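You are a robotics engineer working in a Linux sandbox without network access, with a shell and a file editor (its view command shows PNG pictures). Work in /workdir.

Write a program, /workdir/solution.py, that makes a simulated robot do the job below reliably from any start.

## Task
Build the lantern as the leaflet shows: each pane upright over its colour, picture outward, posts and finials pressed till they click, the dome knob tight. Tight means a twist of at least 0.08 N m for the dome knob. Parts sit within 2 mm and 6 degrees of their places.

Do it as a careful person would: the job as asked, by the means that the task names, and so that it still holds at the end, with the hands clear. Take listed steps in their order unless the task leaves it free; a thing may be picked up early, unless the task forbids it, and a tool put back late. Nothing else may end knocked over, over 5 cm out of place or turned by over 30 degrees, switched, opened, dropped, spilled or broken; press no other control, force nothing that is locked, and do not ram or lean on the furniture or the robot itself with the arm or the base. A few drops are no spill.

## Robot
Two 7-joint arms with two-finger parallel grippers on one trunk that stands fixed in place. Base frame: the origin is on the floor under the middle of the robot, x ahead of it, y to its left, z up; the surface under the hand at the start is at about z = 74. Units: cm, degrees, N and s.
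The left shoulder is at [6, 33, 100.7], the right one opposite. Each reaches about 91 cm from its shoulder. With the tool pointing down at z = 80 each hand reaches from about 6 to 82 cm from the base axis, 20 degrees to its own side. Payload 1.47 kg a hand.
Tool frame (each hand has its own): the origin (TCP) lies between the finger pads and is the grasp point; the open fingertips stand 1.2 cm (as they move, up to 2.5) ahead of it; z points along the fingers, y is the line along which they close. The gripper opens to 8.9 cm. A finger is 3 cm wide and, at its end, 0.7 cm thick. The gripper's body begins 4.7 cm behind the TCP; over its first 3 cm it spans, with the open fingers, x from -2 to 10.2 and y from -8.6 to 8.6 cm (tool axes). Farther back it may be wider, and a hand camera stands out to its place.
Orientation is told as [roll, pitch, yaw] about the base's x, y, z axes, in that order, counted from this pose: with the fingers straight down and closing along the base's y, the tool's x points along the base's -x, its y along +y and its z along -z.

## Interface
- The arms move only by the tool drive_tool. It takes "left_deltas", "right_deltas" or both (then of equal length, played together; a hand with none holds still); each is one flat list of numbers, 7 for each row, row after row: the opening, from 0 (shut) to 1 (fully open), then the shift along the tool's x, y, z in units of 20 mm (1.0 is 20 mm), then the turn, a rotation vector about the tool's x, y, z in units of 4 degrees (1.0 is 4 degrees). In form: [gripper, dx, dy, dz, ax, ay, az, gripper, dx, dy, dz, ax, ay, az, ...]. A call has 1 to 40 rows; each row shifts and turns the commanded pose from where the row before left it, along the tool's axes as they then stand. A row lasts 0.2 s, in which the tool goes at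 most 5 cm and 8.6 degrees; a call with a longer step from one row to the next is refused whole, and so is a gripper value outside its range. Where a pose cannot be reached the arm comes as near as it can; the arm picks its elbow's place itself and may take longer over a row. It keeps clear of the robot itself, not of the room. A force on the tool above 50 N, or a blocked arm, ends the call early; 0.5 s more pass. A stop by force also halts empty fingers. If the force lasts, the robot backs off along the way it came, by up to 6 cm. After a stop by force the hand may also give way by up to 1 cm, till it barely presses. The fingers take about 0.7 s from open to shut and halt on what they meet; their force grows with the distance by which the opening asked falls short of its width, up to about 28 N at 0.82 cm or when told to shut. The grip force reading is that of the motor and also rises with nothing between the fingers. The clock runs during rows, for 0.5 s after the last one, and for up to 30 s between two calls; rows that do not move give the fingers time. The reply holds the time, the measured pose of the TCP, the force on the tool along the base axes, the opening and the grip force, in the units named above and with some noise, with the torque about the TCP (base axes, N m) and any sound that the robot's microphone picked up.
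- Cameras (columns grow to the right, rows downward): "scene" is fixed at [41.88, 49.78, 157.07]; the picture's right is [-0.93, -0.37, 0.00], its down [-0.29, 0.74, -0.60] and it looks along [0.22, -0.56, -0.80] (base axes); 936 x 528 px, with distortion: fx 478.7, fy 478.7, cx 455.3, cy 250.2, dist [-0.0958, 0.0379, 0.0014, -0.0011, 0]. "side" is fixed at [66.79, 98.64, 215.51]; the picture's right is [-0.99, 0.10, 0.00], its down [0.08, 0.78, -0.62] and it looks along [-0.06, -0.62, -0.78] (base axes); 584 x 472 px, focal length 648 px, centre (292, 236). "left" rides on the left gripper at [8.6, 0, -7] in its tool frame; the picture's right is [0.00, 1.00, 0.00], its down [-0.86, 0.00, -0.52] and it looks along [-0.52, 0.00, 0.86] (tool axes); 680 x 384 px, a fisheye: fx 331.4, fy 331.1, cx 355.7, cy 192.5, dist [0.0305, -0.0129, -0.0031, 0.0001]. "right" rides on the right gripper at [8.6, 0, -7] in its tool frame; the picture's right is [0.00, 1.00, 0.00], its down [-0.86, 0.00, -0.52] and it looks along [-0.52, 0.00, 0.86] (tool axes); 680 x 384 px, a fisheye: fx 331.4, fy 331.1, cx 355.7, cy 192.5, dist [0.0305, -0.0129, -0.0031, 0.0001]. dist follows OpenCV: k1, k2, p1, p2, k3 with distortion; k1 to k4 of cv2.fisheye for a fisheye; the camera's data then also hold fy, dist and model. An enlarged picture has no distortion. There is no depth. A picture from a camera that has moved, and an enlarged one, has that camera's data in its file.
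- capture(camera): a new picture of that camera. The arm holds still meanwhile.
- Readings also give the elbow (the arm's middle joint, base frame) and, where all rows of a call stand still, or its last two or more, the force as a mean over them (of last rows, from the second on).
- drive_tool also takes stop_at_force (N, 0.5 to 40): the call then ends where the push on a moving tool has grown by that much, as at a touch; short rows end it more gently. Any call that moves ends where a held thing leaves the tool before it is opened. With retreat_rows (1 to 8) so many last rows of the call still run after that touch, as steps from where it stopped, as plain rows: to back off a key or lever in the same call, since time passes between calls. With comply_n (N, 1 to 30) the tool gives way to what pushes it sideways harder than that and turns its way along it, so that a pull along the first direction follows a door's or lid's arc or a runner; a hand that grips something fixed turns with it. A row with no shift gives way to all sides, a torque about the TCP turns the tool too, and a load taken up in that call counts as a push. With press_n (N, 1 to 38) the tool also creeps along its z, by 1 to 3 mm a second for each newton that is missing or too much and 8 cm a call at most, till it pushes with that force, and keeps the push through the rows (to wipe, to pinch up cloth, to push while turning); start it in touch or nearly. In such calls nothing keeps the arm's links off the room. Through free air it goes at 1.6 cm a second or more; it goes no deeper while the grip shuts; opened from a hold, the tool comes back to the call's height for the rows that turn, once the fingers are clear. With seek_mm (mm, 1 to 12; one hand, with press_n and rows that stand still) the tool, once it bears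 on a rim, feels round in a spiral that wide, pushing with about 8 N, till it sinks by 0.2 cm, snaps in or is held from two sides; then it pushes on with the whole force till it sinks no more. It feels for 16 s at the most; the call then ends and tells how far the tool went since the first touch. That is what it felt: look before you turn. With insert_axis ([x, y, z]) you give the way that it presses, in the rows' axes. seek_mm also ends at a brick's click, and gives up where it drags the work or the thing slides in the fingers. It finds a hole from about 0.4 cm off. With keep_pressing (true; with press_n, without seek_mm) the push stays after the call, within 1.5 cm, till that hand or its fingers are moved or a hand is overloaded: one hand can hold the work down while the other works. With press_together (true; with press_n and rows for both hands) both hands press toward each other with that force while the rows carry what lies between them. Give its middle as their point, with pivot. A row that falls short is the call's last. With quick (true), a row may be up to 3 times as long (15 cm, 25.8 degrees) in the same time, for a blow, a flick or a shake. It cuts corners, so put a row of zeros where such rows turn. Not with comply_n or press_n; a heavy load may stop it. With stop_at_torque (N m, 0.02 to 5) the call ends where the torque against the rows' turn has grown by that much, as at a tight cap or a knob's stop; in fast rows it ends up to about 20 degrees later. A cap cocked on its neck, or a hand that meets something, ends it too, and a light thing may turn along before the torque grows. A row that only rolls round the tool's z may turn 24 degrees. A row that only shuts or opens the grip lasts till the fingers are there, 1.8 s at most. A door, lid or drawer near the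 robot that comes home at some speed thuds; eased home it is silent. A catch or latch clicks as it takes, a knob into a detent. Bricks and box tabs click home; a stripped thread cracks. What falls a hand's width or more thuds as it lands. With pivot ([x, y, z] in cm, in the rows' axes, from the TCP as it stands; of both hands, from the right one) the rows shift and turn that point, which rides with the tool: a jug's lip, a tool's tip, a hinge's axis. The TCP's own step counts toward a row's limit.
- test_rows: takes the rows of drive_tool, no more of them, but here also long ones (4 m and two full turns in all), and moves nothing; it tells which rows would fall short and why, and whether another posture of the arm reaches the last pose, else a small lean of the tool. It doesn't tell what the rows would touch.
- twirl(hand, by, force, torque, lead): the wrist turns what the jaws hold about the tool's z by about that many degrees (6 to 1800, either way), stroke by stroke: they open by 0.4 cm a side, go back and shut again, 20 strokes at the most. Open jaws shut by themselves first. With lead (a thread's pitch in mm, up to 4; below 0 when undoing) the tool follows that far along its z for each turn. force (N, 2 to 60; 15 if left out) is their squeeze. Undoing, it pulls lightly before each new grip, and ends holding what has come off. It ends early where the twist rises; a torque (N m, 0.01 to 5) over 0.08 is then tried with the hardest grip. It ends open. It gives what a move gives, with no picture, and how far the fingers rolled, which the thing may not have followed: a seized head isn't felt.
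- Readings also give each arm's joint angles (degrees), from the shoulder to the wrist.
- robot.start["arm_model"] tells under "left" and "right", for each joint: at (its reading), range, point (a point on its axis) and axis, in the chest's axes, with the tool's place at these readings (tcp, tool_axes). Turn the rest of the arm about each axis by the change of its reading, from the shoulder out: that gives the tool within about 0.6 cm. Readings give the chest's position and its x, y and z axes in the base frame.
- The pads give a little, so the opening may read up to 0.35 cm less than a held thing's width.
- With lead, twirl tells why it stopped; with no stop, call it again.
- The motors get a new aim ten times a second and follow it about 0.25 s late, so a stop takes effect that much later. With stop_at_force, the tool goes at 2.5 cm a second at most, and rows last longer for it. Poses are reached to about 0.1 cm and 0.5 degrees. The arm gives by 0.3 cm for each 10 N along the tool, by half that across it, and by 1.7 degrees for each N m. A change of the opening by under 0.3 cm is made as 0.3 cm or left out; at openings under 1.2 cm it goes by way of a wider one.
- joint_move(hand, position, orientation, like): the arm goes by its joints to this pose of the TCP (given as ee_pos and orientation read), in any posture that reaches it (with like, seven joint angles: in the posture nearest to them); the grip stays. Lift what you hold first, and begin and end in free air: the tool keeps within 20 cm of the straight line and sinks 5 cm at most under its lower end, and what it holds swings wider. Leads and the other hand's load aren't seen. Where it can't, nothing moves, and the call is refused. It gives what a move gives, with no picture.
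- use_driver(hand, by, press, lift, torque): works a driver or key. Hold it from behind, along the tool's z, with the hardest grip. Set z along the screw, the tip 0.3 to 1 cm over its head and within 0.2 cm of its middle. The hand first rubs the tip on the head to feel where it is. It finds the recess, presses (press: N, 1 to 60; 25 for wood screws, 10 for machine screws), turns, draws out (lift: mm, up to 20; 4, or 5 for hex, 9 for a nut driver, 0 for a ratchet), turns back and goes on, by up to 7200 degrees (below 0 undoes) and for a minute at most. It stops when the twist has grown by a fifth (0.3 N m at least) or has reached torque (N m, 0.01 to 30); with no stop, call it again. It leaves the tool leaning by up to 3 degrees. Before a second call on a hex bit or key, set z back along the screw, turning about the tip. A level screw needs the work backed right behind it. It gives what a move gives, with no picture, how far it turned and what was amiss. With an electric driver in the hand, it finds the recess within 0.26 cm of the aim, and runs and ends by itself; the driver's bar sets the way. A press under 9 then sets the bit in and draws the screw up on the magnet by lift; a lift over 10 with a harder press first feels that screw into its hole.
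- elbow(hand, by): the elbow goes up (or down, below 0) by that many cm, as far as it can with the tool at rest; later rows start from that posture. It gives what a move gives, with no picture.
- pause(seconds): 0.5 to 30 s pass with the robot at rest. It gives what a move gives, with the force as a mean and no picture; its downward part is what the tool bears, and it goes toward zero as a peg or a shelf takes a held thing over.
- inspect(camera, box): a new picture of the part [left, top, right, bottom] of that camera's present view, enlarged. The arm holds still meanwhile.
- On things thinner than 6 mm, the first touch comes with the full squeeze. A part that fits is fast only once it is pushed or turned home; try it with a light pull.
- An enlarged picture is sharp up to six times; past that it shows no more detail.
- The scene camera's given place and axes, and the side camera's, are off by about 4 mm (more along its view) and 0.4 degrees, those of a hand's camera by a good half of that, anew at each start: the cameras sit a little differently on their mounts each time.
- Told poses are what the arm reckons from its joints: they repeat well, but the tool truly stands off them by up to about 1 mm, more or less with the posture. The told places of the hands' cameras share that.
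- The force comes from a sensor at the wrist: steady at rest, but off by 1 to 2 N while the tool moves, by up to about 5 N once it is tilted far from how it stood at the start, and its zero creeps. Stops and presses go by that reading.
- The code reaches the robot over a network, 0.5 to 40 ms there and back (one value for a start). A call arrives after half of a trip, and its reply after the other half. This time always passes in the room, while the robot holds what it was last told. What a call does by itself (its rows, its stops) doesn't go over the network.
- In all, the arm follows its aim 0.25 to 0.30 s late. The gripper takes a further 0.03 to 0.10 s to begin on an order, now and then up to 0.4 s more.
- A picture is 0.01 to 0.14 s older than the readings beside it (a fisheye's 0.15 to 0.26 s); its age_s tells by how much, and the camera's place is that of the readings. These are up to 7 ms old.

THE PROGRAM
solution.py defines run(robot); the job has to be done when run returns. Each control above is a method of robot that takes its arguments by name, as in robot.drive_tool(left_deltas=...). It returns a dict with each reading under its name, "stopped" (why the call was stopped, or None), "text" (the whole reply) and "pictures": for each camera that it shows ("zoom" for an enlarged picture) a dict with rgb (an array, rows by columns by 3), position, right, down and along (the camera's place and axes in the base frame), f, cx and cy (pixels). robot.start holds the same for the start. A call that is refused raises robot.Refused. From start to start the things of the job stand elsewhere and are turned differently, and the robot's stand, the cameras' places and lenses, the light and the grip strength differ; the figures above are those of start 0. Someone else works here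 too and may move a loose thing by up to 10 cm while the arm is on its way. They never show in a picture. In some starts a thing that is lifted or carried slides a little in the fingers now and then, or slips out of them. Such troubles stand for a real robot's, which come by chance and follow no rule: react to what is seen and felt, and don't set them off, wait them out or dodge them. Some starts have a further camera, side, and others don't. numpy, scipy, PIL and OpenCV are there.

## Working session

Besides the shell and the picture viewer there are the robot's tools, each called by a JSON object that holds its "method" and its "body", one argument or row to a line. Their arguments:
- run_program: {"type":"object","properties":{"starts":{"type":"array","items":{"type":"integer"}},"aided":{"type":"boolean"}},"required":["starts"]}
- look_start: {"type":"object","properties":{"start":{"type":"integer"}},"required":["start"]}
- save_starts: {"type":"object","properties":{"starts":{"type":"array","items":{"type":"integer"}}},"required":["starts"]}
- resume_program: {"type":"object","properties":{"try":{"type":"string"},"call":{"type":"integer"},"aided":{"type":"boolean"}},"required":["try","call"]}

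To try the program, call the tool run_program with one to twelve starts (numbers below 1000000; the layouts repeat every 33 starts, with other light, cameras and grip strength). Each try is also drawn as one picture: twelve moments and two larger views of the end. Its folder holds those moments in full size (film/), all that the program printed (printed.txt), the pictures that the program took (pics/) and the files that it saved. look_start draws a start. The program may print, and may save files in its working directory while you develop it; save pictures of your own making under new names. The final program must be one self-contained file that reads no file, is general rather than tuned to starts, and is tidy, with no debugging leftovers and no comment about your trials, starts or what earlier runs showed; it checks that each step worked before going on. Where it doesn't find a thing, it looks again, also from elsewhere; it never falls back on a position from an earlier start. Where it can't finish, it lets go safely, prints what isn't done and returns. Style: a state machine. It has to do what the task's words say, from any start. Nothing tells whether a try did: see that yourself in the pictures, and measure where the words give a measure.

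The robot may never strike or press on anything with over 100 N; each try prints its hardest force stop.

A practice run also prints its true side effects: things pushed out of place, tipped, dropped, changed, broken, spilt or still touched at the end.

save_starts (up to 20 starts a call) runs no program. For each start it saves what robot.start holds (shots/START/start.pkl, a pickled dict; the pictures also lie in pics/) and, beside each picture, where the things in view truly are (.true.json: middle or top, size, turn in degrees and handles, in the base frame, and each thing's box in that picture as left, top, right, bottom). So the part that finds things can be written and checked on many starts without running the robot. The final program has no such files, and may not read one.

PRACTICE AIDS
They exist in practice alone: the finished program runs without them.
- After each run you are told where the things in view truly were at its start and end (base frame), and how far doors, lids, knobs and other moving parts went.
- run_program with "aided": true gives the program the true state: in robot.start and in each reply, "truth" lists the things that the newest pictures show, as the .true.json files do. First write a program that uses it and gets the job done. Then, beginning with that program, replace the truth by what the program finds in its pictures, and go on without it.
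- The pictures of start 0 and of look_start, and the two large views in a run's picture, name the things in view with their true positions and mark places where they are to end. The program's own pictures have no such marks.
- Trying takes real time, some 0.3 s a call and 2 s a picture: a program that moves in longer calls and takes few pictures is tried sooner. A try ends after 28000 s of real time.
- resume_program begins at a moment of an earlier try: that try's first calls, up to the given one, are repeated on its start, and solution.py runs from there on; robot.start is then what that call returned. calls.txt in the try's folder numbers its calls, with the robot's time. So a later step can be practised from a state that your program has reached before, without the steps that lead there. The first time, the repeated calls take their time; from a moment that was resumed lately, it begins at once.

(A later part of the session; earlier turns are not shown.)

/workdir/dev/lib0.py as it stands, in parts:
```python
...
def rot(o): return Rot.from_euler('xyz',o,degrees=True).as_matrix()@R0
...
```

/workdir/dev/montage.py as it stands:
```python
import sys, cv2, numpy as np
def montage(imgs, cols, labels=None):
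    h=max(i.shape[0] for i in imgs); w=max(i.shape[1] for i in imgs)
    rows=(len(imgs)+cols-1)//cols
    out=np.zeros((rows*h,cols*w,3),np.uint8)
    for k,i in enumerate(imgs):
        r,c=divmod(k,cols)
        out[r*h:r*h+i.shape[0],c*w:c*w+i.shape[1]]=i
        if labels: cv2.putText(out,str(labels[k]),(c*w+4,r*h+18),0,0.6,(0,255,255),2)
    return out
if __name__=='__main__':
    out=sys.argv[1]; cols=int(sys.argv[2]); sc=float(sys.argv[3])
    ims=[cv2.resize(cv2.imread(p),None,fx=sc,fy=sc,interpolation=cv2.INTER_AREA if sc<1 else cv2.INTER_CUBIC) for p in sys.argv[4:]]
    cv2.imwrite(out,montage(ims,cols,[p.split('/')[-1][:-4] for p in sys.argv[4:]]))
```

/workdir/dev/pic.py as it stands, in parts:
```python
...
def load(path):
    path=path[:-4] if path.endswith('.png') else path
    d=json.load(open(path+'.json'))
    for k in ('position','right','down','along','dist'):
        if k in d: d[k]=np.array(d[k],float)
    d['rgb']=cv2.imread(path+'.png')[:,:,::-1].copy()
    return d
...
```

```bash
cd /workdir; cat runs/005_start5/printed.txt | cut -c1-700
```

```text
goto 2.6 [55.08, 6.02, 90.06] [0.1, 0.1, -0.1] [0.2, 0.1, 0.2] 8.89 0.1 [38.9, 21.1, -11.6, 101.1, 4.8, 58.4, -154.5] None
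['stopped', 'text', 't', 'left_ee_pos', 'left_orientation', 'left_force', 'left_ft_torque', 'left_finger_gap', 'left_gripper_force', 'left_joint angles', 'left_elbow', 'right_ee_pos', 'right_orientation', 'right_force', 'right_ft_torque', 'right_finger_gap', 'right_gripper_force', 'right_joint angles', 'right_elbow', "left joints allow a turn about the tool's z of", 'chest position', 'chest axes', 'pictures']
zoom [59, 6, 76.8] [244, 84, 466, 307] 2.84 times; it has an f, cx and cy of its own 942.4 342.2 328.3 (680, 680, 3)
pause 3.6 [55.01, 5.99, 90.02] [0.1, 0.0, -0.1] [0.0, 0.0, 0.2] 8.89 0.0 [39.0, 21.0, -11.5, 101.4, 4.8, 58.2, -154.5] None
pause 4.6 [55.01, 5.99, 90.02] [0.1, 0.0, -0.1] [0.2, 0.0, 0.3] 8.89 0.0 [39.0, 21.0, -11.5, 101.4, 4.8, 58.2, -154.5] None
zoom [59, 6, 76.8] [244, 85, 466, 307] 2.83 times; it has an f, cx and cy of its own 937.2 340.7 325.2 (680, 680, 3)
zero 5.4 [55.01, 5.99, 90.02] [0.1, 0.0, -0.1] [0.0, 0.1, 0.1] 8.89 0.0 [39.0, 21.0, -11.5, 101.4, 4.8, 58.2, -154.5] None
zero 6.2 [55.01, 5.99, 90.02] [0.1, 0.0, -0.1] [0.2, 0.3, 0.1] 8.89 0.0 [39.0, 21.0, -11.5, 101.4, 4.8, 58.2, -154.5] None
zero 6.9 [55.02, 5.99, 90.02] [0.1, 0.0, -0.1] [0.0, 0.0, 0.1] 8.89 0.0 [39.0, 21.0, -11.5, 101.3, 4.8, 58.2, -154.5] None
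x+0.02 7.7 [55.01, 5.99, 90.02] [0.1, 0.0, -0.1] [0.2, 0.2, 0.1] 8.89 0.1 [39.0, 21.0, -11.5, 101.4, 4.8, 58.2, -154.5] None
x+0.02 8.4 [55.01, 5.99, 90.02] [0.1, 0.0, -0.1] [0.1, -0.1, 0.3] 8.89 0.1 [39.0, 21.0, -11.5, 101.4, 4.8, 58.2, -154.5] None
x+0.02 9.2 [55.01, 5.99, 90.02] [0.1, 0.0, -0.1] [0.1, 0.1, 0.2] 8.89 0.1 [39.0, 21.0, -11.5, 101.3, 4.8, 58.2, -154.5] None
x+0.02 9.9 [55.01, 5.99, 90.02] [0.1, 0.0, -0.1] [0.2, 0.1, 0.1] 8.89 0.0 [39.0, 21.0, -11.5, 101.4, 4.8, 58.2, -154.5] None
y+0.05 10.7 [54.92, 6.06, 90.02] [0.1, 0.0, -0.1] [0.4, 0.3, 0.3] 8.89 0.1 [39.0, 20.8, -11.5, 101.6, 4.7, 58.1, -154.5] None
y+0.05 11.4 [54.92, 6.05, 90.03] [0.1, 0.0, -0.1] [0.0, 0.5, 0.5] 8.89 0.1 [39.0, 20.8, -11.5, 101.6, 4.8, 58.1, -154.5] None
y+0.05 12.2 [54.91, 6.23, 90.01] [0.1, 0.0, -0.1] [0.1, 0.4, 0.3] 8.89 0.1 [38.9, 20.6, -11.6, 101.8, 4.7, 58.1, -154.6] None
ax+0.2 12.9 [54.91, 6.22, 90.03] [0.1, 0.0, -0.1] [0.0, 0.4, 0.4] 8.89 0.0 [38.9, 20.6, -11.6, 101.8, 4.7, 58.1, -154.6] None
ax+0.2 13.7 [54.9, 6.18, 90.01] [-0.6, 0.0, -0.2] [-0.1, 0.4, -0.1] 8.89 0.1 [38.6, 20.4, -11.4, 102.3, 5.3, 57.5, -155.1] None
ax+0.2 14.4 [54.91, 6.19, 90.02] [-0.6, 0.0, -0.1] [0.0, 0.2, -0.2] 8.89 0.1 [38.6, 20.4, -11.4, 102.3, 5.3, 57.5, -155.1] None
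goto 15.2 [55.02, 5.93, 90.03] [0.1, 0.0, -0.1] [0.1, 0.3, 0.3] 8.89 0.0 [38.9, 21.0, -11.4, 101.3, 4.7, 58.2, -154.4] None
goto 15.9 [55.0, 5.93, 90.0] [0.1, 0.0, -0.1] [-0.2, 0.3, -0.3] 8.89 0.1 [38.9, 21.0, -11.4, 101.3, 4.7, 58.2, -154.4] None
goto 16.7 [55.02, 6.09, 90.03] [0.1, 0.0, 0.4] [0.0, 0.0, 0.0] 8.89 0.0 [38.9, 20.9, -11.5, 101.5, 4.8, 58.1, -154.0] None
grip 0.5 17.9 [55.02, 6.09, 90.04] [0.1, 0.0, 0.4] [0.0, 0.2, 0.0] 4.45 0.0 [38.9, 20.9, -11.5, 101.5, 4.8, 58.1, -154.0] None
grip 0.3 18.8 [55.02, 6.09, 90.04] [0.1, 0.0, 0.4] [0.1, 0.2, 0.0] 2.62 0.0 [38.9, 20.9, -11.5, 101.5, 4.8, 58.1, -154.0] None
grip 0.2 19.8 [55.02, 6.09, 90.04] [0.1, 0.0, 0.4] [0.3, 0.3, 0.0] 1.71 0.2 [38.9, 20.9, -11.5, 101.5, 4.8, 58.1, -154.0] None
grip 0.1 20.7 [55.01, 6.09, 90.04] [0.1, 0.0, 0.4] [0.0, 0.1, 0.1] 0.87 0.1 [38.9, 20.9, -11.5, 101.5, 4.8, 58.1, -154.0] None
grip 0.0 21.7 [55.01, 6.09, 90.04] [0.1, 0.0, 0.4] [0.0, 0.1, -0.1] 0.0 21.6 [38.9, 20.9, -11.5, 101.5, 4.8, 58.1, -154.0] None
grip 0.05 22.6 [55.01, 6.09, 90.04] [0.1, 0.0, 0.4] [0.2, -0.1, 0.1] 0.42 0.0 [38.9, 20.9, -11.5, 101.5, 4.8, 58.1, -154.0] None
grip 0.4 23.8 [55.01, 6.09, 90.04] [0.1, 0.0, 0.4] [0.1, 0.2, 0.1] 3.61 0.0 [38.9, 20.9, -11.5, 101.5, 4.8, 58.1, -154.0] None
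{'stopped': None, 'text': 'left hand would fall short: row 1, 2 (row 1: the arm is stretched; short by 3.2 cm and 0.0 degrees; no clear posture reaches the last pose from here)', 'left hand would fall short': 'row 1, 2 (row 1: the arm is stretched; short by 3.2 cm and 0.0 degrees; no clear posture reaches the last pose from here)', 'pictures': {}}
{'stopped': None, 'text': 'left hand would fall short: row 1, 2 (row 1: joint 7 at its end (1 is at the shoulder); short by 0.0 cm and 14.0 degrees; another posture of the arm reaches the last pose)', 'left hand would fall short': 'row 1, 2 (row 1: joint 7 at its end (1 is at the shoulder); short by 0.0 cm and 14.0 degrees; another posture of the arm reaches the last pose)', 'pictures': {}}
{'stopped': None, 'text': 'every row is in reach', 'every row is in reach': '', 'pictures': {}}
goto 25.3 [54.99, 6.01, 94.95] [-0.5, 0.1, -0.1] [-0.3, 0.2, 0.1] 8.89 0.1 [38.2, 18.1, -11.0, 97.1, 4.2, 65.1, -154.1] None
roll 26.8 [54.98, 6.05, 94.94] [-0.5, 0.2, 60.0] [-0.1, 0.4, 0.1] 8.89 0.0 [46.0, 18.4, -19.9, 97.6, 7.1, 64.7, -96.0] None
roll 28.4 [54.96, 6.06, 94.94] [0.2, 0.4, 119.8] [0.0, -0.1, 0.1] 8.89 0.1 [50.7, 19.2, -25.5, 97.3, 9.4, 65.3, -37.7] None
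roll 29.9 [54.98, 6.01, 94.97] [0.3, 0.1, -180.0] [0.0, 0.2, 0.0] 8.89 0.0 [58.6, 20.9, -34.9, 97.0, 13.1, 66.0, 20.1] None
roll 31.5 [54.97, 6.02, 94.91] [0.3, -0.3, -120.0] [-0.2, 0.1, 0.0] 8.89 0.1 [66.4, 23.3, -44.8, 97.0, 18.0, 66.8, 76.8] None
t: 31.5
left_ee_pos: [54.97, 6.02, 94.91]
left_orientation: [0.3, -0.3, -120.0]
left_force: [-0.2, 0.1, 0.0]
left_mean force: [-0.21, 0.22, -0.09]
left_ft_torque: [-0.02, -0.04, -0.01]
left_finger_gap: 8.89
left_gripper_force: 0.1
left_joint angles: [66.4, 23.3, -44.8, 97.0, 18.0, 66.8, 76.8]
left_elbow: [15.38, 20.69, 126.1]
right_ee_pos: [45.84, -65.84, 103.53]
right_orientation: [0.0, -0.1, 0.0]
right_force: [0.2, -0.2, 0.2]
right_mean force: [0.12, -0.27, 0.25]
right_ft_torque: [0.03, 0.03, 0.0]
right_finger_gap: 8.89
right_gripper_force: 0.1
right_joint angles: [-11.7, 8.2, -30.1, 97.0, 4.3, 75.8, 137.4]
right_elbow: [13.99, -37.3, 129.0]
left joints allow a turn about the tool's z of: [260.0, -120.0]
chest position: [0.01, 0.01, 100.69]
chest axes: [[1.0, 0.0, 0.0], [0.0, 1.0, 0.0], [0.0, 0.0, 1.0]]
```

```bash
cd /workdir; python3 - <<'EOF'
import pickle, numpy as np, sys
sys.path.insert(0,'dev')
from lib0 import rot
np.set_printoptions(precision=4,suppress=True,linewidth=200)
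for h in ('left','right'):
    A=[];B=[]
    for s in range(33):
        st=pickle.load(open(f'shots/{s}/start.pkl','rb'))
        R=rot(st[h+'_orientation']);p=np.array(st[h+'_ee_pos']);c=st['pictures'][h]
        A.append(R.T@(c['position']-p)); B.append(np.array([c['right'],c['down'],c['along']])@R)
    print(h,np.mean(A,0),np.std(A,0)); print(np.mean(B,0),np.std(B,0).max())
for s in range(0,33,3):
    st=pickle.load(open(f'shots/{s}/start.pkl','rb'))
    print(s,st['left_joint angles'],st['right_joint angles'])
st=pickle.load(open(f'shots/5/start.pkl','rb'));print(st['arm_model']['right'])
EOF
```

```text
left [ 8.5782 -0.006  -7.1285] [0.0673 0.0671 0.0231]
[[-0.0004  1.     -0.0001]
 [-0.8558 -0.0003 -0.5173]
 [-0.5173 -0.0001  0.8558]] 0.001079606291258528
right [ 8.5651  0.003  -7.0813] [0.0746 0.0693 0.0193]
[[-0.0002  1.     -0.0001]
 [-0.8558 -0.0002 -0.5174]
 [-0.5174  0.      0.8558]] 0.0011540461849622466
0 [60.4, -19.4, -20.9, 115.5, -6.9, 82.7, -138.5] [-65.0, 31.7, 90.5, 104.4, -32.4, 78.0, -147.0]
3 [39.6, -11.1, -13.2, 124.2, -2.8, 66.6, -152.3] [101.2, -36.1, -70.8, 116.7, -34.6, 79.2, -138.0]
6 [39.1, -14.3, -14.2, 124.8, -3.7, 69.2, -153.3] [100.9, -40.8, -68.3, 121.2, -38.1, 79.3, -133.0]
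9 [41.7, -7.2, -12.2, 114.1, -1.6, 73.0, -149.9] [81.0, -30.9, -46.9, 119.3, -22.3, 83.4, -138.9]
12 [60.9, -22.0, -21.9, 118.4, -8.2, 82.3, -138.4] [75.2, -41.9, -40.5, 119.7, -25.9, 94.1, -139.3]
15 [29.0, 0.8, 5.0, 110.6, 0.0, 68.7, -146.1] [68.3, -38.1, -52.3, 129.5, -29.9, 77.9, -150.4]
18 [38.3, -15.3, -1.4, 115.8, -0.4, 79.6, -143.0] [59.9, -34.5, -44.0, 121.0, -23.3, 85.7, -156.8]
21 [25.4, 1.5, 8.8, 111.3, -0.2, 67.3, -145.7] [83.2, -40.0, -66.1, 117.7, -36.3, 82.8, -151.5]
24 [27.2, -1.4, 4.8, 114.8, 0.1, 66.6, -148.1] [63.8, -32.2, -47.5, 123.5, -23.5, 80.4, -154.9]
27 [25.2, 3.0, 10.7, 104.6, -0.7, 72.5, -143.9] [-61.9, -8.8, 49.4, 117.1, 7.1, 68.7, 164.6]
30 [35.9, -24.9, -15.3, 120.0, -6.4, 84.2, -157.4] [81.1, -29.0, -50.1, 126.4, -22.7, 74.3, -138.8]
{'at': [-11.71, 8.24, -30.1, 97.01, 4.28, 75.79, 137.44], 'range': [[-175.0, 175.0], [-116.0, 118.0], [-175.0, 175.0], [-3.0, 181.0], [-175.0, 175.0], [-95.0, 178.0], [-175.0, 175.0]], 'point': [[6.0, -33.0, 0.0], [6.0, -33.0, 0.0], [10.11, -33.85, 29.0], [13.98, -37.34, 28.35], [40.21, -60.67, 27.49], [40.21, -60.67, 27.49], [45.82, -65.83, 17.8]], 'axis': [[0.0, 0.0, 1.0], [0.203, 0.9792, 0.0], [0.1403, -0.0291, 0.9897], [0.6616, 0.7464, -0.0719], [0.714, -0.6563, -0.2439], [0.6769, 0.7361, 0.0005], [0.0016, -0.0008, -1.0]], 'slides': [False, False, False, False, False, False, False], 'tcp': [45.84, -65.84, 2.82], 'tool_axes': [[-1.0, 0.0007, -0.0016], [0.0007, 1.0, -0.0008], [0.0016, -0.0008, -1.0]]}
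```

```bash
cd /workdir; cat dev/lib0.py > solution.py; cat >> solution.py <<'EOF'
np.set_printoptions(precision=3,suppress=True,linewidth=200)
class A:
    def __init__(s,robot,h):
        s.r=robot;s.h=h;s.st=robot.start;s.p,s.R=s.meas()
    def meas(s): return np.array(s.st[s.h+'_ee_pos']),rot(s.st[s.h+'_orientation'])
    def rows(s,p,R,n,g=1):
        rv=Rot.from_matrix(s.R.T@R).as_rotvec();rows=[];Rc=s.R
        for i in range(n):
            rows+= [g]+list(Rc.T@((p-s.p)/n)/2)+list(np.degrees(rv)/n/4)
            Rc=Rc@Rot.from_rotvec(rv/n).as_matrix()
        s.p,s.R=p.copy(),R.copy()
        return rows
    def go(s,rows,tag):
        s.st=s.r.drive_tool(**{s.h+'_deltas':[float(x) for x in rows]})
        p,R=s.meas(); print(tag,'dp',p-s.p,'drot',np.degrees(Rot.from_matrix(R@s.R.T).as_rotvec()),s.st['stopped'])
def run(robot):
    rng=np.random.default_rng(0)
    a=A(robot,'left'); Z=[1,0,0,0,0,0,0]
    for mode in ('plain','last.25','last.5','last1','rot1'):
      for i in range(5):
        p=np.array([55,15,95.])+rng.uniform(-5,5,3); R=rot(rng.uniform(-10,10,3)+[0,0,40])
        if mode=='plain': rows=a.rows(p,R,6)
        elif mode=='rot1': rows=a.rows(p,R@Rot.from_rotvec([0,0,np.radians(1.6)]).as_matrix(),6)+Z+a.rows(p,R,1)
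        else:
            d=float(mode[4:]); rows=a.rows(p+[0,0,d],R,6)+Z+a.rows(p,R,1)
        a.go(rows+Z*2,mode)
    c=robot.capture(camera='left')['pictures']['left'];p,R=a.meas();print(R.T@(c['position']-p))
    a.go(a.rows(np.array([45,25,90.]),rot([0,0,120]),14)+Z*2,'x')
    c=robot.capture(camera='left')['pictures']['left'];p,R=a.meas();print(R.T@(c['position']-p))
    a.go(a.rows(np.array([60,5,100.]),rot([0,-20,180]),14)+Z*2,'x')
    r=robot.capture(camera='left');c=r['pictures']['left'];p,R=a.meas();print(R.T@(c['position']-p)); print(list(r))
EOF
```

```text
(no output)
```

{"method": "run_program", "body": {
  "starts": [5]
}}

```text
start 5: the program ran to its end; ended at 69 s after 30 calls; force stops 0; side effects: none; picture: runs/006_start5/film.png
truly, at the start (base frame, cm): battery tea light middle [42.2, 9.6, 76.6], turned -21.0 degrees; blue pane middle [63.8, 22.3, 80.3], turned -90.0 degrees; green pane middle [47.8, 22.3, 80.3], turned -90.0 degrees; yellow pane middle [63.8, 32.7, 80.3], turned -90.0 degrees; red pane middle [47.8, 32.7, 80.3], turned -90.0 degrees; lantern roof middle [57.0, -20.2, 77.6], turned -90.0 degrees; grooved post middle [69.0, -7.7, 80.8], turned -90.0 degrees; grooved post middle [69.0, -12.9, 80.8], turned -90.0 degrees; grooved post middle [69.0, -18.1, 80.8], turned -90.0 degrees; grooved post middle [69.0, -23.3, 80.8], turned -90.0 degrees; corner finial middle [71.0, 1.0, 75.7], turned -31.0 degrees; corner finial middle [48.4, 10.9, 75.7], turned 17.0 degrees; corner finial middle [48.5, 3.7, 75.7], turned 15.0 degrees; corner finial middle [59.6, -6.3, 75.7], turned -38.0 degrees; dome knob middle [48.0, -6.9, 76.2], turned 29.0 degrees; front pane rack middle [48.0, 27.5, 75.9], turned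 -90.0 degrees
truly, at the end (base frame, cm): battery tea light middle [42.2, 9.6, 76.6], turned -21.0 degrees; blue pane middle [63.8, 22.3, 80.3], turned -90.0 degrees; green pane middle [47.8, 22.3, 80.3], turned -90.0 degrees; yellow pane middle [63.8, 32.7, 80.3], turned -90.0 degrees; red pane middle [47.8, 32.7, 80.3], turned -90.0 degrees; lantern roof middle [57.0, -20.2, 77.6], turned -90.0 degrees; grooved post middle [69.0, -7.7, 80.8], turned -90.0 degrees; grooved post middle [69.0, -12.9, 80.8], turned -90.0 degrees; grooved post middle [69.0, -18.1, 80.8], turned -90.0 degrees; grooved post middle [69.0, -23.3, 80.8], turned -90.0 degrees; corner finial middle [71.0, 1.0, 75.7], turned -31.0 degrees; corner finial middle [48.4, 10.9, 75.7], turned 17.0 degrees; corner finial middle [48.5, 3.7, 75.7], turned 15.0 degrees; corner finial middle [59.6, -6.3, 75.7], turned -38.0 degrees; dome knob middle [48.0, -6.9, 76.2], turned 29.0 degrees; lantern base middle [59.0, 6.0, 75.8], turned -90.0 degrees
plain dp [ 0.03  -0.038  0.03 ] drot [-0.253 -0.081 -0.03 ] None
plain dp [ 0.004 -0.045  0.024] drot [-0.179  0.108  0.157] None
plain dp [-0.014 -0.026  0.053] drot [-0.109 -0.046  0.185] None
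plain dp [-0.017 -0.037  0.077] drot [-0.054 -0.067 -0.039] None
plain dp [-0.064  0.013  0.018] drot [ 0.063 -0.092  0.092] None
last.25 dp [ 0.046 -0.029  0.049] drot [-0.02  -0.023  0.195] None
last.25 dp [-0.068 -0.025  0.04 ] drot [ 0.033 -0.138  0.064] None
last.25 dp [ 0.017 -0.029  0.014] drot [ 0.025 -0.036  0.036] None
last.25 dp [-0.09  -0.046  0.049] drot [ 0.247 -0.002 -0.199] None
last.25 dp [-0.051 -0.013 -0.013] drot [ 0.002 -0.247 -0.053] None
last.5 dp [ 0.014 -0.015  0.002] drot [-0.099 -0.195 -0.055] None
last.5 dp [-0.015 -0.011  0.019] drot [-0.153 -0.145 -0.234] None
last.5 dp [-0.024 -0.056  0.021] drot [-0.205 -0.094 -0.293] None
last.5 dp [ 0.001 -0.02   0.073] drot [-0.115  0.045 -0.115] None
last.5 dp [-0.017 -0.065  0.029] drot [-0.312 -0.025  0.088] None
last1 dp [-0.014 -0.049  0.073] drot [-0.018 -0.21  -0.215] None
last1 dp [-0.038 -0.046  0.031] drot [-0.034 -0.387 -0.15 ] None
last1 dp [-0.019 -0.045  0.079] drot [-0.02   0.046 -0.12 ] None
last1 dp [-0.065 -0.03   0.026] drot [ 0.121 -0.143 -0.122] None
last1 dp [-0.06  -0.068  0.039] drot [ 0.067 -0.342  0.08 ] None
rot1 dp [-0.013 -0.053  0.079] drot [-0.131 -0.063 -0.246] None
rot1 dp [-0.031 -0.069  0.034] drot [ 0.096 -0.211  0.02 ] None
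rot1 dp [ 0.003 -0.045  0.076] drot [ 0.14  -0.092 -0.335] None
rot1 dp [-0.051 -0.074  0.044] drot [-0.084 -0.013 -0.2  ] None
rot1 dp [-0.025 -0.09   0.049] drot [ 0.041 -0.113 -0.198] None
[ 8.575  0.116 -7.165]
x dp [0.05 0.01 0.  ] drot [-0.136  0.037 -0.5  ] None
[ 8.48   0.012 -7.105]
x dp [-0.75  0.74 -0.32] drot [-0.297 -0.694 -2.199] None
[ 8.459 -0.018 -7.148]
['stopped', 'text', 'taken', 'pictures']
```

```bash
cd /workdir; head -12 runs/006_start5/printed.txt | cut -c1-700
```

```text
plain dp [ 0.03  -0.038  0.03 ] drot [-0.253 -0.081 -0.03 ] None
plain dp [ 0.004 -0.045  0.024] drot [-0.179  0.108  0.157] None
plain dp [-0.014 -0.026  0.053] drot [-0.109 -0.046  0.185] None
plain dp [-0.017 -0.037  0.077] drot [-0.054 -0.067 -0.039] None
plain dp [-0.064  0.013  0.018] drot [ 0.063 -0.092  0.092] None
last.25 dp [ 0.046 -0.029  0.049] drot [-0.02  -0.023  0.195] None
last.25 dp [-0.068 -0.025  0.04 ] drot [ 0.033 -0.138  0.064] None
last.25 dp [ 0.017 -0.029  0.014] drot [ 0.025 -0.036  0.036] None
last.25 dp [-0.09  -0.046  0.049] drot [ 0.247 -0.002 -0.199] None
last.25 dp [-0.051 -0.013 -0.013] drot [ 0.002 -0.247 -0.053] None
last.5 dp [ 0.014 -0.015  0.002] drot [-0.099 -0.195 -0.055] None
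last.5 dp [-0.015 -0.011  0.019] drot [-0.153 -0.145 -0.234] None
```

```bash
mkdir -p /workdir/dev/src; cd /workdir/dev; cat > src/00_head.py <<'EOF'
"""Builds the festival lantern as its leaflet shows.

The job is a state machine (see Builder.run): survey the table, set the tea light, press in the
posts, slide in the panes, put on the roof, press on the finials, screw on the knob, check, park.
Every part is found by fitting a model of it to pictures of the hand cameras, is looked at again
just before it is gripped, is measured in the fingers before it is joined, and is checked after.
Units are cm, degrees and N. A pose is a 4 x 4 matrix in the robot's base frame.
"""
import itertools

import cv2
import numpy as np
from scipy.optimize import least_squares
from scipy.spatial.transform import Rotation

X, Y, Z = np.eye(3)


class Trouble(Exception):
    """A step did not go as planned; the state machine looks again and retries."""


# ---------------------------------------------------------------------------------------------
# Geometry
# ---------------------------------------------------------------------------------------------

def unit(v):
    v = np.asarray(v, float)
    return v / (np.linalg.norm(v, axis=-1, keepdims=True) + 1e-12)


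def norm(v):
    return float(np.linalg.norm(v))


def spin(vector):
    """Rotation matrix of a rotation vector in degrees."""
    return cv2.Rodrigues(np.radians(np.asarray(vector, float)))[0]


def spin_of(matrix):
    """Rotation vector, in degrees, of a rotation matrix."""
    return Rotation.from_matrix(matrix).as_rotvec(degrees=True)


def angle(a, b):
    return float(np.degrees(np.arctan2(norm(np.cross(a, b)), np.dot(a, b))))


def arc(a, b):
    """Rotation vector of the shortest turn from direction a to direction b."""
    return unit(np.cross(a, b)) * angle(a, b)


def heading(v):
    return float(np.degrees(np.arctan2(v[1], v[0])))


def level(degrees):
    """The horizontal unit vector with this heading."""
    return np.array([np.cos(np.radians(degrees)), np.sin(np.radians(degrees)), 0.0])


def wrap(degrees, period=360.0):
    return (degrees + period / 2) % period - period / 2


def frame(rotation=np.eye(3), position=(0, 0, 0)):
    pose = np.eye(4)
    pose[:3, :3], pose[:3, 3] = rotation, position
    return pose


def axes(y, z):
    """Rotation with this z axis and with its y axis as near y as can be."""
    z = unit(z)
    x = unit(np.cross(y, z))
    return np.column_stack([x, np.cross(z, x), z])


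def about(axis):
    """Some rotation whose z axis is this one."""
    return axes(Y if abs(unit(axis)[1]) < 0.8 else X, axis)


def inv(pose):
    return frame(pose[:3, :3].T, -pose[:3, :3].T @ pose[:3, 3])


def apply(pose, points):
    return np.asarray(points, float) @ pose[:3, :3].T + pose[:3, 3]


def moved(pose, shift):
    return frame(pose[:3, :3], pose[:3, 3] + shift)


def nudged(pose, change):
    """The pose shifted by change[:3] and turned by change[3:], both in its own axes."""
    return pose @ frame(spin(change[3:]), change[:3])


def flat(v):
    return np.array([v[0], v[1], 0.0])


def gap(a, b):
    """Horizontal distance between two poses."""
    return norm(a[:2, 3] - b[:2, 3])

EOF
cat > src/10_arm.py <<'EOF'

# ---------------------------------------------------------------------------------------------
# The arms
# ---------------------------------------------------------------------------------------------

TOOL_DOWN = np.diag([-1.0, 1.0, -1.0])
FULL_OPENING = 8.9
LENS = frame(np.column_stack([Y, [-0.8558, 0, -0.5173], [-0.5173, 0, 0.8558]]), (8.57, 0, -7.1))


class Chain:
    """Kinematics of one arm, from the model that the robot gives."""

    def __init__(self, model, chest):
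        self.at = np.array(model["at"])
        self.range = np.array(model["range"])
        self.points = apply(chest, model["point"])
        self.axes = unit(np.array(model["axis"]) @ chest[:3, :3].T)
        tool = np.array(model["tool_axes"]).T
        self.tool = chest @ frame(axes(tool[:, 1], tool[:, 2]), model["tcp"])
        shoulder, elbow, wrist = self.points[[0, 3, 5]]
        self.shoulder = shoulder
        self.length = norm(elbow - shoulder) + norm(wrist - elbow)
        local = apply(inv(self.tool), wrist)
        self.wrist_back, self.wrist_aside = -local[2], norm(local[:2])

    def forward(self, joints):
        """The tool's pose, and a point and the direction of every joint's axis."""
        pose, points, directions = np.eye(4), [], []
        for point, axis, change in zip(self.points, self.axes, joints - self.at):
            points.append(apply(pose, point))
            directions.append(pose[:3, :3] @ axis)
            rotation = spin(axis * change)
            pose = pose @ frame(rotation, point - rotation @ point)
        return pose @ self.tool, np.array(points), np.array(directions)

    def solve(self, goal, joints):
        """The joint angles next to the given ones that reach the goal, or None."""
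        for _ in range(25):
            pose, points, directions = self.forward(joints)
            error = np.r_[(goal[:3, 3] - pose[:3, 3]) / 25,
                          np.radians(spin_of(goal[:3, :3] @ pose[:3, :3].T))]
            if norm(error) < 0.004:
                return joints
            jacobian = np.vstack([np.cross(directions, pose[:3, 3] - points).T / 25, directions.T])
            step = jacobian.T @ np.linalg.solve(jacobian @ jacobian.T + 0.002 * np.eye(6), error)
            joints = joints + np.degrees(step) / max(1.0, np.abs(step).max() / 0.3)
        return None

    def slack(self, pose):
        """How many cm the arm has to spare in length with the tool at this pose."""
        back = pose[:3, 3] - self.wrist_back * pose[:3, 2] - self.shoulder
        along = back @ pose[:3, 2]
        across = norm(back - along * pose[:3, 2]) - self.wrist_aside
        return self.length - float(np.hypot(along, across))


def blend(start, goal, extra_roll=0.0, shift=4.0, turn=7.5):
    """Poses from start to goal in even steps: a straight line, the shortest tilt, and a roll."""
    tilt = arc(start[:3, 2], goal[:3, 2])
    roll = spin_of((spin(tilt) @ start[:3, :3]).T @ goal[:3, :3])[2] + extra_roll
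    way = goal[:3, 3] - start[:3, 3]
    count = max(1, int(np.ceil(max(norm(way) / shift, np.hypot(norm(tilt), roll) / turn) - 1e-6)))
    return [frame(spin(tilt * k) @ start[:3, :3] @ spin(Z * roll * k), start[:3, 3] + way * k)
            for k in np.arange(1, count + 1) / count]


class Link:
    """The calls to the robot, with the newest readings and the sounds heard."""

    def __init__(self, robot):
        self.robot = robot
        self.readings = dict(robot.start)

    def call(self, name, **arguments):
        try:
            reply = getattr(self.robot, name)(**arguments)
        except self.robot.Refused as refusal:
            raise Trouble(f"{name} was refused: {refusal}") from None
        if "t" in reply:
            self.readings = reply
        return reply


class Hand:
    """One arm with its gripper and camera."""

    def __init__(self, link, name):
        self.link, self.name = link, name
        self.side = 1 if name == "left" else -1
        start = link.readings
        chest = frame(np.array(start["chest axes"]).T, start["chest position"])
        self.chain = Chain(link.robot.start["arm_model"][name], chest)
        self.aim = self.pose
        self.opening = self.reading("finger_gap")
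        self.mount = np.eye(4)

    def reading(self, key):
        return self.link.readings[f"{self.name}_{key}"]

    @property
    def pose(self):
        turn = Rotation.from_euler("xyz", self.reading("orientation"), degrees=True).as_matrix()
        return frame(turn @ TOOL_DOWN, self.reading("ee_pos"))

    @property
    def joints(self):
        return np.array(self.reading("joint angles"))

    @property
    def force(self):
        readings = self.link.readings
        return np.array(readings.get(f"{self.name}_mean force", self.reading("force")))

    def drive(self, poses, rest=2, **options):
        """Plays the poses as rows, then rests; ends at the first stop. Gives the last reply."""
        poses = list(poses)
        poses += [poses[-1] if poses else self.aim] * rest
        grip = float(np.clip(self.opening / FULL_OPENING, 0, 1))
        for first in range(0, len(poses), 40):
            rows = []
            for pose in poses[first:first + 40]:
                step = inv(self.aim) @ pose
                rows += [grip, *(step[:3, 3] / 2), *(spin_of(step[:3, :3]) / 4)]
                self.aim = pose
            rows = [round(float(value), 6) for value in rows]
            reply = self.link.call("drive_tool", **{f"{self.name}_deltas": rows}, **options)
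            if reply["stopped"]:
                self.aim = self.pose
                break
        return reply

    def follow(self, poses, joints=None):
        """The joint angles along the poses as far as they can be foreseen, or None."""
        joints, found = self.joints if joints is None else joints, []
        for pose in poses:
            joints = self.chain.solve(pose, joints)
            if joints is None:
                return None
            found.append(joints)
        return np.array(found)

    def sweep(self, start, goal, joints=None):
        """Like blend, but rolls the way round that keeps the last joint in its range."""
        poses = blend(start, goal)
        found = self.follow(poses[2::3] + poses[-1:], joints)
        if found is not None and abs(found[-1, 6]) > 180:
            return blend(start, goal, 360.0 * np.sign(found[-1, 6]))
        return poses

    def grip(self, opening):
        self.opening = opening
        return self.drive([], rest=3)

EOF
cat > src/20_view.py <<'EOF'

# ---------------------------------------------------------------------------------------------
# Pictures
# ---------------------------------------------------------------------------------------------

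class View:
    """A picture with its camera. The pose of a hand's camera is corrected by the hand's mount."""

    def __init__(self, picture, hand=None):
        self.data, self.hand = picture, hand
        self.rgb = picture["rgb"]
        self.told = frame(axes(picture["down"], picture["along"]), picture["position"])
        self.tool = hand.pose if hand else None
        self.maps = {}

    @property
    def pose(self):
        return self.tool @ LENS @ self.hand.mount if self.hand else self.told

    @property
    def eye(self):
        return self.pose[:3, 3]

    def pixels(self, points, pose=None):
        return lens_pixels(self.data, apply(inv(self.pose if pose is None else pose), points))

    def inside(self, pixels, margin=0.0):
        height, width = self.rgb.shape[:2]
        return ((pixels[..., 0] >= margin) & (pixels[..., 0] <= width - 1 - margin)
                & (pixels[..., 1] >= margin) & (pixels[..., 1] <= height - 1 - margin))


def lens_pixels(camera, points):
    """Pixel coordinates of points that are given in the camera's own axes."""
    x, y, z = np.moveaxis(points, -1, 0)
    if camera.get("model") == "fisheye":
        radius = np.hypot(x, y) + 1e-9
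        theta = np.arctan2(radius, z)
        bent = theta * np.polyval([*camera["dist"][::-1], 1.0], theta ** 2)
        bent = np.where(theta < 1.3, bent, 9.0)
        x, y = x * bent / radius, y * bent / radius
    else:
        x, y = x / np.maximum(z, 1e-3), y / np.maximum(z, 1e-3)
        if "dist" in camera:
            k1, k2, p1, p2, k3 = camera["dist"]
            r2 = np.minimum(x * x + y * y, 2.0)
            scale = 1 + k1 * r2 + k2 * r2 ** 2 + k3 * r2 ** 3
            x, y = (x * scale + 2 * p1 * x * y + p2 * (r2 + 2 * x * x),
                    y * scale + p1 * (r2 + 2 * y * y) + 2 * p2 * x * y)
    return np.stack([camera["cx"] + camera["f"] * x,
                     camera["cy"] + camera.get("fy", camera["f"]) * y], -1)


def sample(image, pixels):
    """The image's values at these pixel coordinates."""
    grid = np.clip(pixels, -9999, 9999).astype(np.float32)
    shape = grid.shape[:-1]
    if grid.ndim != 3:
        grid = grid.reshape(1, -1, 2)
    values = cv2.remap(image, grid, None, cv2.INTER_LINEAR, borderMode=cv2.BORDER_REPLICATE)
    return values.reshape(shape + image.shape[2:])


def snap(hand):
    return View(hand.link.call("capture", camera=hand.name)["pictures"][hand.name], hand)


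def zoom(hand, points, margin=1.0):
    """An enlarged picture by the hand's camera of the points and so many cm around them."""
    camera = hand.link.robot.start["pictures"][hand.name]
    local = apply(inv(hand.pose @ LENS @ hand.mount), np.reshape(points, (-1, 3)))
    pixels = lens_pixels(camera, local)
    pad = margin * camera["f"] / np.linalg.norm(local, axis=1).min()
    height, width = camera["rgb"].shape[:2]
    low = np.clip(pixels.min(0) - pad, 0, [width - 40, height - 40])
    high = np.clip(pixels.max(0) + pad, low + 40, [width, height])
    reply = hand.link.call("inspect", camera=hand.name, box=[int(v) for v in (*low, *high)])
    return View(reply["pictures"]["zoom"], hand)

EOF
cat > build.py <<'EOF'
"""python3 dev/build.py [experiment.py]: joins dev/src/*.py (and an experiment) into solution.py"""
import glob, sys
text=''.join(open(f).read() for f in sorted(glob.glob('/workdir/dev/src/*.py')))
open('/workdir/dev/core.py','w').write(text)
for extra in sys.argv[1:]:
    text+='\n\n'+open(extra).read()
open('/workdir/solution.py','w').write(text.rstrip()+'\n')
compile(text,'solution.py','exec')
EOF
mkdir -p exp; cat > exp/dbg.py <<'EOF'
import pickle, os
np.set_printoptions(precision=3,suppress=True,linewidth=200)
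def true(link,name):
    return [t for t in link.truth if t['name']==name]
def keep(name,views,**extra):
    os.makedirs('keep',exist_ok=True)
    pickle.dump({'views':[dict(data=v.data,tool=v.tool,hand=v.hand.name if v.hand else None,mount=v.hand.mount if v.hand else None,joints=getattr(v,'joints',None)) for v in views],**extra},open(f'keep/{name}.pkl','wb'))
def go(h,goal,rest=3):
    r=h.drive(h.sweep(h.aim,goal),rest=rest)
    e=inv(goal)@h.pose
    if r['stopped'] or norm(e[:3,3])>0.2 or norm(spin_of(e[:3,:3]))>0.8: print('  !!',h.name,r['stopped'],e[:3,3],spin_of(e[:3,:3]),h.joints)
    return r
def down(yaw,p,tilt=(0,0,0)):
    return frame(spin(tilt)@spin(Z*yaw)@TOOL_DOWN,p)
def looking(target,dist,R):
    T=frame(R); c=T@LENS
    return moved(T,np.asarray(target,float)-c[:3,2]*dist-c[:3,3])
EOF
cat > exp/calib.py <<'EOF'
def run(robot):
    link=Link(robot); L,R=Hand(link,'left'),Hand(link,'right')
    T={t['name']:t for t in robot.start['truth']}
    b=np.array(T['green pane']['centre'])+[11.2,-16.3,0]; b[2]=76.8
    print(b)
    corners=b+np.array([[-6.2,-6.2,0],[6.2,6.2,0],[-6.2,6.2,0],[6.2,-6.2,0]])
    go(R,down(0,(40,-55,104)))
    for h in (L,R):
        views=[]
        for yaw,tilt,d in ((0,(0,0,0),27),(60,(0,0,0),27),(120,(0,0,0),27),(180,(0,0,0),27),(180,(0,-30,0),26),(180,(0,-30,0),34),(240,(0,0,0),27),(300,(0,0,0),27),(0,(0,-15,0),30),(90,(20,-20,0),30),(270,(-20,-20,0),30)):
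            g=looking(b,d,down(yaw,(0,0,0),tilt)[:3,:3])
            if h.chain.slack(g)<2 or g[2,3]<89.5: print('skip',yaw,tilt,h.chain.slack(g),g[2,3]); continue
            go(h,g,rest=4)
            v=zoom(h,corners,0.5); v.joints=h.joints; views.append(v)
            print(h.name,yaw,tilt,h.joints,h.chain.slack(g),(inv(v.tool)@v.told)[:3,3])
        keep(f'calib_{h.name}',views,base=b)
        go(h,down(90*h.side,(40,50*h.side,104)))
    go(L,down(-90,(45,12,100))); L.grip(2.5)
    go(R,frame(axes(X,spin(X*-31)@Y),(45,-12,97)))
    a=snap(R); print(L.pose,R.pose)
    go(L,down(0,(45,12,100))); c=snap(R)
    L.grip(8.9); d=snap(R); L.grip(0); e=snap(R)
    keep('grip',[a,c,d,e])
EOF
cd /workdir; python3 dev/build.py dev/exp/dbg.py dev/exp/calib.py; python3 - <<'EOF'
import sys,pickle,time; sys.path.insert(0,'dev')
from core import *
np.set_printoptions(precision=2,suppress=True,linewidth=200)
class Rb: start=pickle.load(open('shots/5/start.pkl','rb'))
l=Link(Rb)
for n in ('left','right'):
    h=Hand(l,n); print(h.chain.length,h.chain.wrist_back,h.chain.wrist_aside,h.chain.forward(h.joints)[0]-h.pose)
    print(h.chain.forward(np.array([66.4, 23.3, -44.8, 97.0, 18.0, 66.8, 76.8]))[0][:3,3])
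    t=time.time();print(h.follow([h.pose@frame(spin(Z*20))])-h.joints,time.time()-t)
EOF
```

```text
64.89012150669305 24.686341574899387 7.59969997079115 [[ 0.    0.    0.   -0.03]
 [ 0.    0.   -0.    0.  ]
 [-0.   -0.   -0.   -0.01]
 [ 0.    0.    0.    0.  ]]
[54.97  6.08 94.9 ]
[[  3.78  -0.4   -2.9   -0.13  -1.33   0.23 -18.67]] 0.0016360282897949219
64.88444737879627 24.6831045070397 7.601253310683004 [[ 0.   -0.    0.    0.02]
 [-0.   -0.   -0.    0.03]
 [-0.   -0.    0.    0.02]
 [ 0.    0.    0.    0.  ]]
[54.97 -6.07 94.9 ]
[[ 1.12  0.18 -1.31 -0.07  0.26  0.08 19.76]] 0.0012607574462890625
```

```bash
cd /workdir; python3 - <<'EOF'
import re
p='dev/src/10_arm.py'; s=open(p).read()
s=s.replace("""        self.shoulder = shoulder
""","""        self.shoulder = shoulder
        self.roll_sense = np.sign(self.axes[6] @ self.tool[:3, 2])
""")
s=s.replace("return blend(start, goal, 360.0 * np.sign(found[-1, 6]))","return blend(start, goal, -360.0 * np.sign(found[-1, 6]) * self.chain.roll_sense)")
open(p,'w').write(s)
EOF
python3 dev/build.py dev/exp/dbg.py dev/exp/calib.py
```

```text
(no output)
```

{"method": "run_program", "body": {
  "starts": [2],
  "aided": true
}}

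```text
start 2: the program ran to its end; ended at 134 s after 61 calls; force stops 0; side effects: none; picture: runs/007_start2/film.png
truly, at the start (base frame, cm): battery tea light middle [65.9, 3.5, 76.6], turned -121.0 degrees; blue pane middle [58.8, 12.3, 80.3], turned -90.0 degrees; green pane middle [42.8, 12.3, 80.3], turned -90.0 degrees; yellow pane middle [58.8, 22.7, 80.3], turned -90.0 degrees; red pane middle [42.8, 22.7, 80.3], turned -90.0 degrees; lantern roof middle [52.0, -30.2, 77.6], turned -90.0 degrees; grooved post middle [64.0, -17.7, 80.8], turned -90.0 degrees; grooved post middle [64.0, -22.9, 80.8], turned -90.0 degrees; grooved post middle [64.0, -28.1, 80.8], turned -90.0 degrees; grooved post middle [64.0, -33.3, 80.8], turned -90.0 degrees; corner finial middle [63.7, -1.2, 75.7], turned 61.0 degrees; corner finial middle [37.6, -3.1, 75.7], turned 49.0 degrees; corner finial middle [37.0, -37.0, 75.7], turned -28.0 degrees; corner finial middle [39.2, -19.2, 75.7], turned 85.0 degrees; dome knob middle [43.4, -18.4, 76.2], turned -74.0 degrees; front pane rack middle [43.0, 17.5, 75.9], turned -90.0 degrees
truly, at the end (base frame, cm): battery tea light middle [65.9, 3.5, 76.6], turned -121.0 degrees; blue pane middle [58.8, 12.3, 80.3], turned -90.0 degrees; green pane middle [42.8, 12.3, 80.3], turned -90.0 degrees; yellow pane middle [58.8, 22.7, 80.3], turned -90.0 degrees; red pane middle [42.8, 22.7, 80.3], turned -90.0 degrees; lantern roof middle [52.0, -30.2, 77.6], turned -90.0 degrees; grooved post middle [64.0, -17.7, 80.8], turned -90.0 degrees; grooved post middle [64.0, -22.9, 80.8], turned -90.0 degrees; grooved post middle [64.0, -28.1, 80.8], turned -90.0 degrees; grooved post middle [64.0, -33.3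, 80.8], turned -90.0 degrees; corner finial middle [63.7, -1.2, 75.7], turned 61.0 degrees; corner finial middle [37.6, -3.1, 75.7], turned 49.0 degrees; corner finial middle [37.0, -37.0, 75.7], turned -28.0 degrees; corner finial middle [39.2, -19.2, 75.7], turned 85.0 degrees; dome knob middle [43.4, -18.4, 76.2], turned -74.0 degrees; lantern base middle [54.0, -4.0, 75.8], turned -90.0 degrees
eft 120 (0, 0, 0) [ 46.   40.7 -10.7  65.8   7.2  74.1 -24.1] 4.476068797472237 [ 8.535  0.078 -7.1  ]
left 180 (0, 0, 0) [ 47.6  39.9 -20.3  68.8  13.6  73.5  27.8] 5.113929712333004 [ 8.5   0.04 -7.13]
left 180 (0, -30, 0) [ 81.8  14.6 -39.5 118.8 -23.3  30.2  63.5] 21.621060543536757 [ 8.521  0.022 -7.155]
left 180 (0, -30, 0) [ 82.4   7.5 -38.6 112.3 -24.   42.5  60.2] 18.945852613891667 [ 8.534  0.033 -7.159]
left 240 (0, 0, 0) [ 61.   32.4 -37.7  86.   20.7  68.7  80. ] 9.738402070714223 [ 8.515 -0.078 -7.095]
left 300 (0, 0, 0) [ 78.3  26.7 -51.2  99.1  23.   65.1 140.2] 13.983191441403534 [ 8.576 -0.067 -7.13 ]
left 0 (0, -15, 0) [  60.7    5.2  -11.8  120.6  -14.6   45.1 -121.5] 22.04771709223713 [ 8.627 -0.032 -7.152]
left 90 (20, -20, 0) [ 71.8  47.9 -22.1  62.7 -12.   77.5 -31.3] 3.912761522171458 [ 8.548  0.034 -7.153]
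left 270 (-20, -20, 0) [ 86.8  -9.7 -59.  144.5   2.5  13.7 113.8] 33.03506179417473 [ 8.469 -0.075 -7.14 ]
right 0 (0, 0, 0) [ -11.4   16.    49.8  109.8  -14.1   60.6 -135.7] 17.839658744690176 [ 8.5   -0.005 -7.08 ]
right 60 (0, 0, 0) [ 15.6  10.6  13.3 110.6  -2.6  58.9 150. ] 17.948315450413787 [ 8.489 -0.06  -7.085]
right 120 (0, 0, 0) [ 7.5 20.5 21.  98.2 -8.1 62.7 91.1] 13.424585814485482 [ 8.591 -0.067 -7.09 ]
right 180 (0, 0, 0) [  6.8  31.3  28.7  84.3 -15.5  68.2  37.8] 9.121587448714195 [ 8.64  -0.047 -7.09 ]
right 180 (0, -30, 0) [ 10.4   2.9  26.3 129.6 -41.2  29.1  69.6] 27.088203062929203 [ 8.634 -0.035 -7.039]
right 180 (0, -30, 0) [ 10.9  -4.6  26.5 124.5 -26.4  38.3  55.7] 24.115016016406024 [ 8.678 -0.015 -7.014]
right 240 (0, 0, 0) [  8.9  32.7  33.1  83.7 -18.6  69.1 -15.4] 9.0276713197362 [ 8.642  0.047 -7.065]
right 300 (0, 0, 0) [ -1.4  26.5  45.8  96.9 -20.6  65.3 -69.8] 13.223576575326724 [ 8.552  0.073 -7.06 ]
right 0 (0, -15, 0) [ -14.6   -9.4   55.3  132.8   -3.1   41.4 -136.8] 27.556858574200383 [ 8.463  0.028 -7.077]
right 90 (20, -20, 0) [-51.3 -27.9  67.3 143.8  68.5  40.6  56.9] 35.61393050430844 [ 8.541 -0.087 -7.042]
right 270 (-20, -20, 0) [-84.2 -43.7 123.5  89.6   7.5  64.3 -45.6] 10.588679037669436 [ 8.567  0.112 -7.043]
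  !! right None [ 0.058  0.09  -0.233] [-0.2 -0.  -0. ] [ -13.    -6.4   15.9  137.3   68.8   69.2 -126.4]
[[ 0.003  1.     0.    45.   ]
 [ 1.    -0.003  0.005 11.97 ]
 [ 0.005  0.    -1.    99.96 ]
 [ 0.     0.     0.     1.   ]] [[  0.      1.      0.003  45.09 ]
 [  0.515  -0.003   0.857 -12.17 ]
 [  0.857   0.002  -0.515  97.17 ]
 [  0.      0.      0.      1.   ]]
```

```bash
cd /workdir; ls runs/007_start2 runs/007_start2/keep; python3 - <<'EOF'
import sys,pickle; sys.path.insert(0,'dev')
from montage import *
d=pickle.load(open('runs/007_start2/keep/grip.pkl','rb'))
cv2.imwrite('view/a.png',montage([cv2.resize(v['data']['rgb'][:,:,::-1],None,fx=1.3,fy=1.3,interpolation=cv2.INTER_CUBIC) for v in d['views']],2))
EOF
```

```text
runs/007_start2:
calls.txt
film
film.png
keep
pics
printed.txt
solution.py

runs/007_start2/keep:
calib_left.pkl
calib_right.pkl
grip.pkl
```

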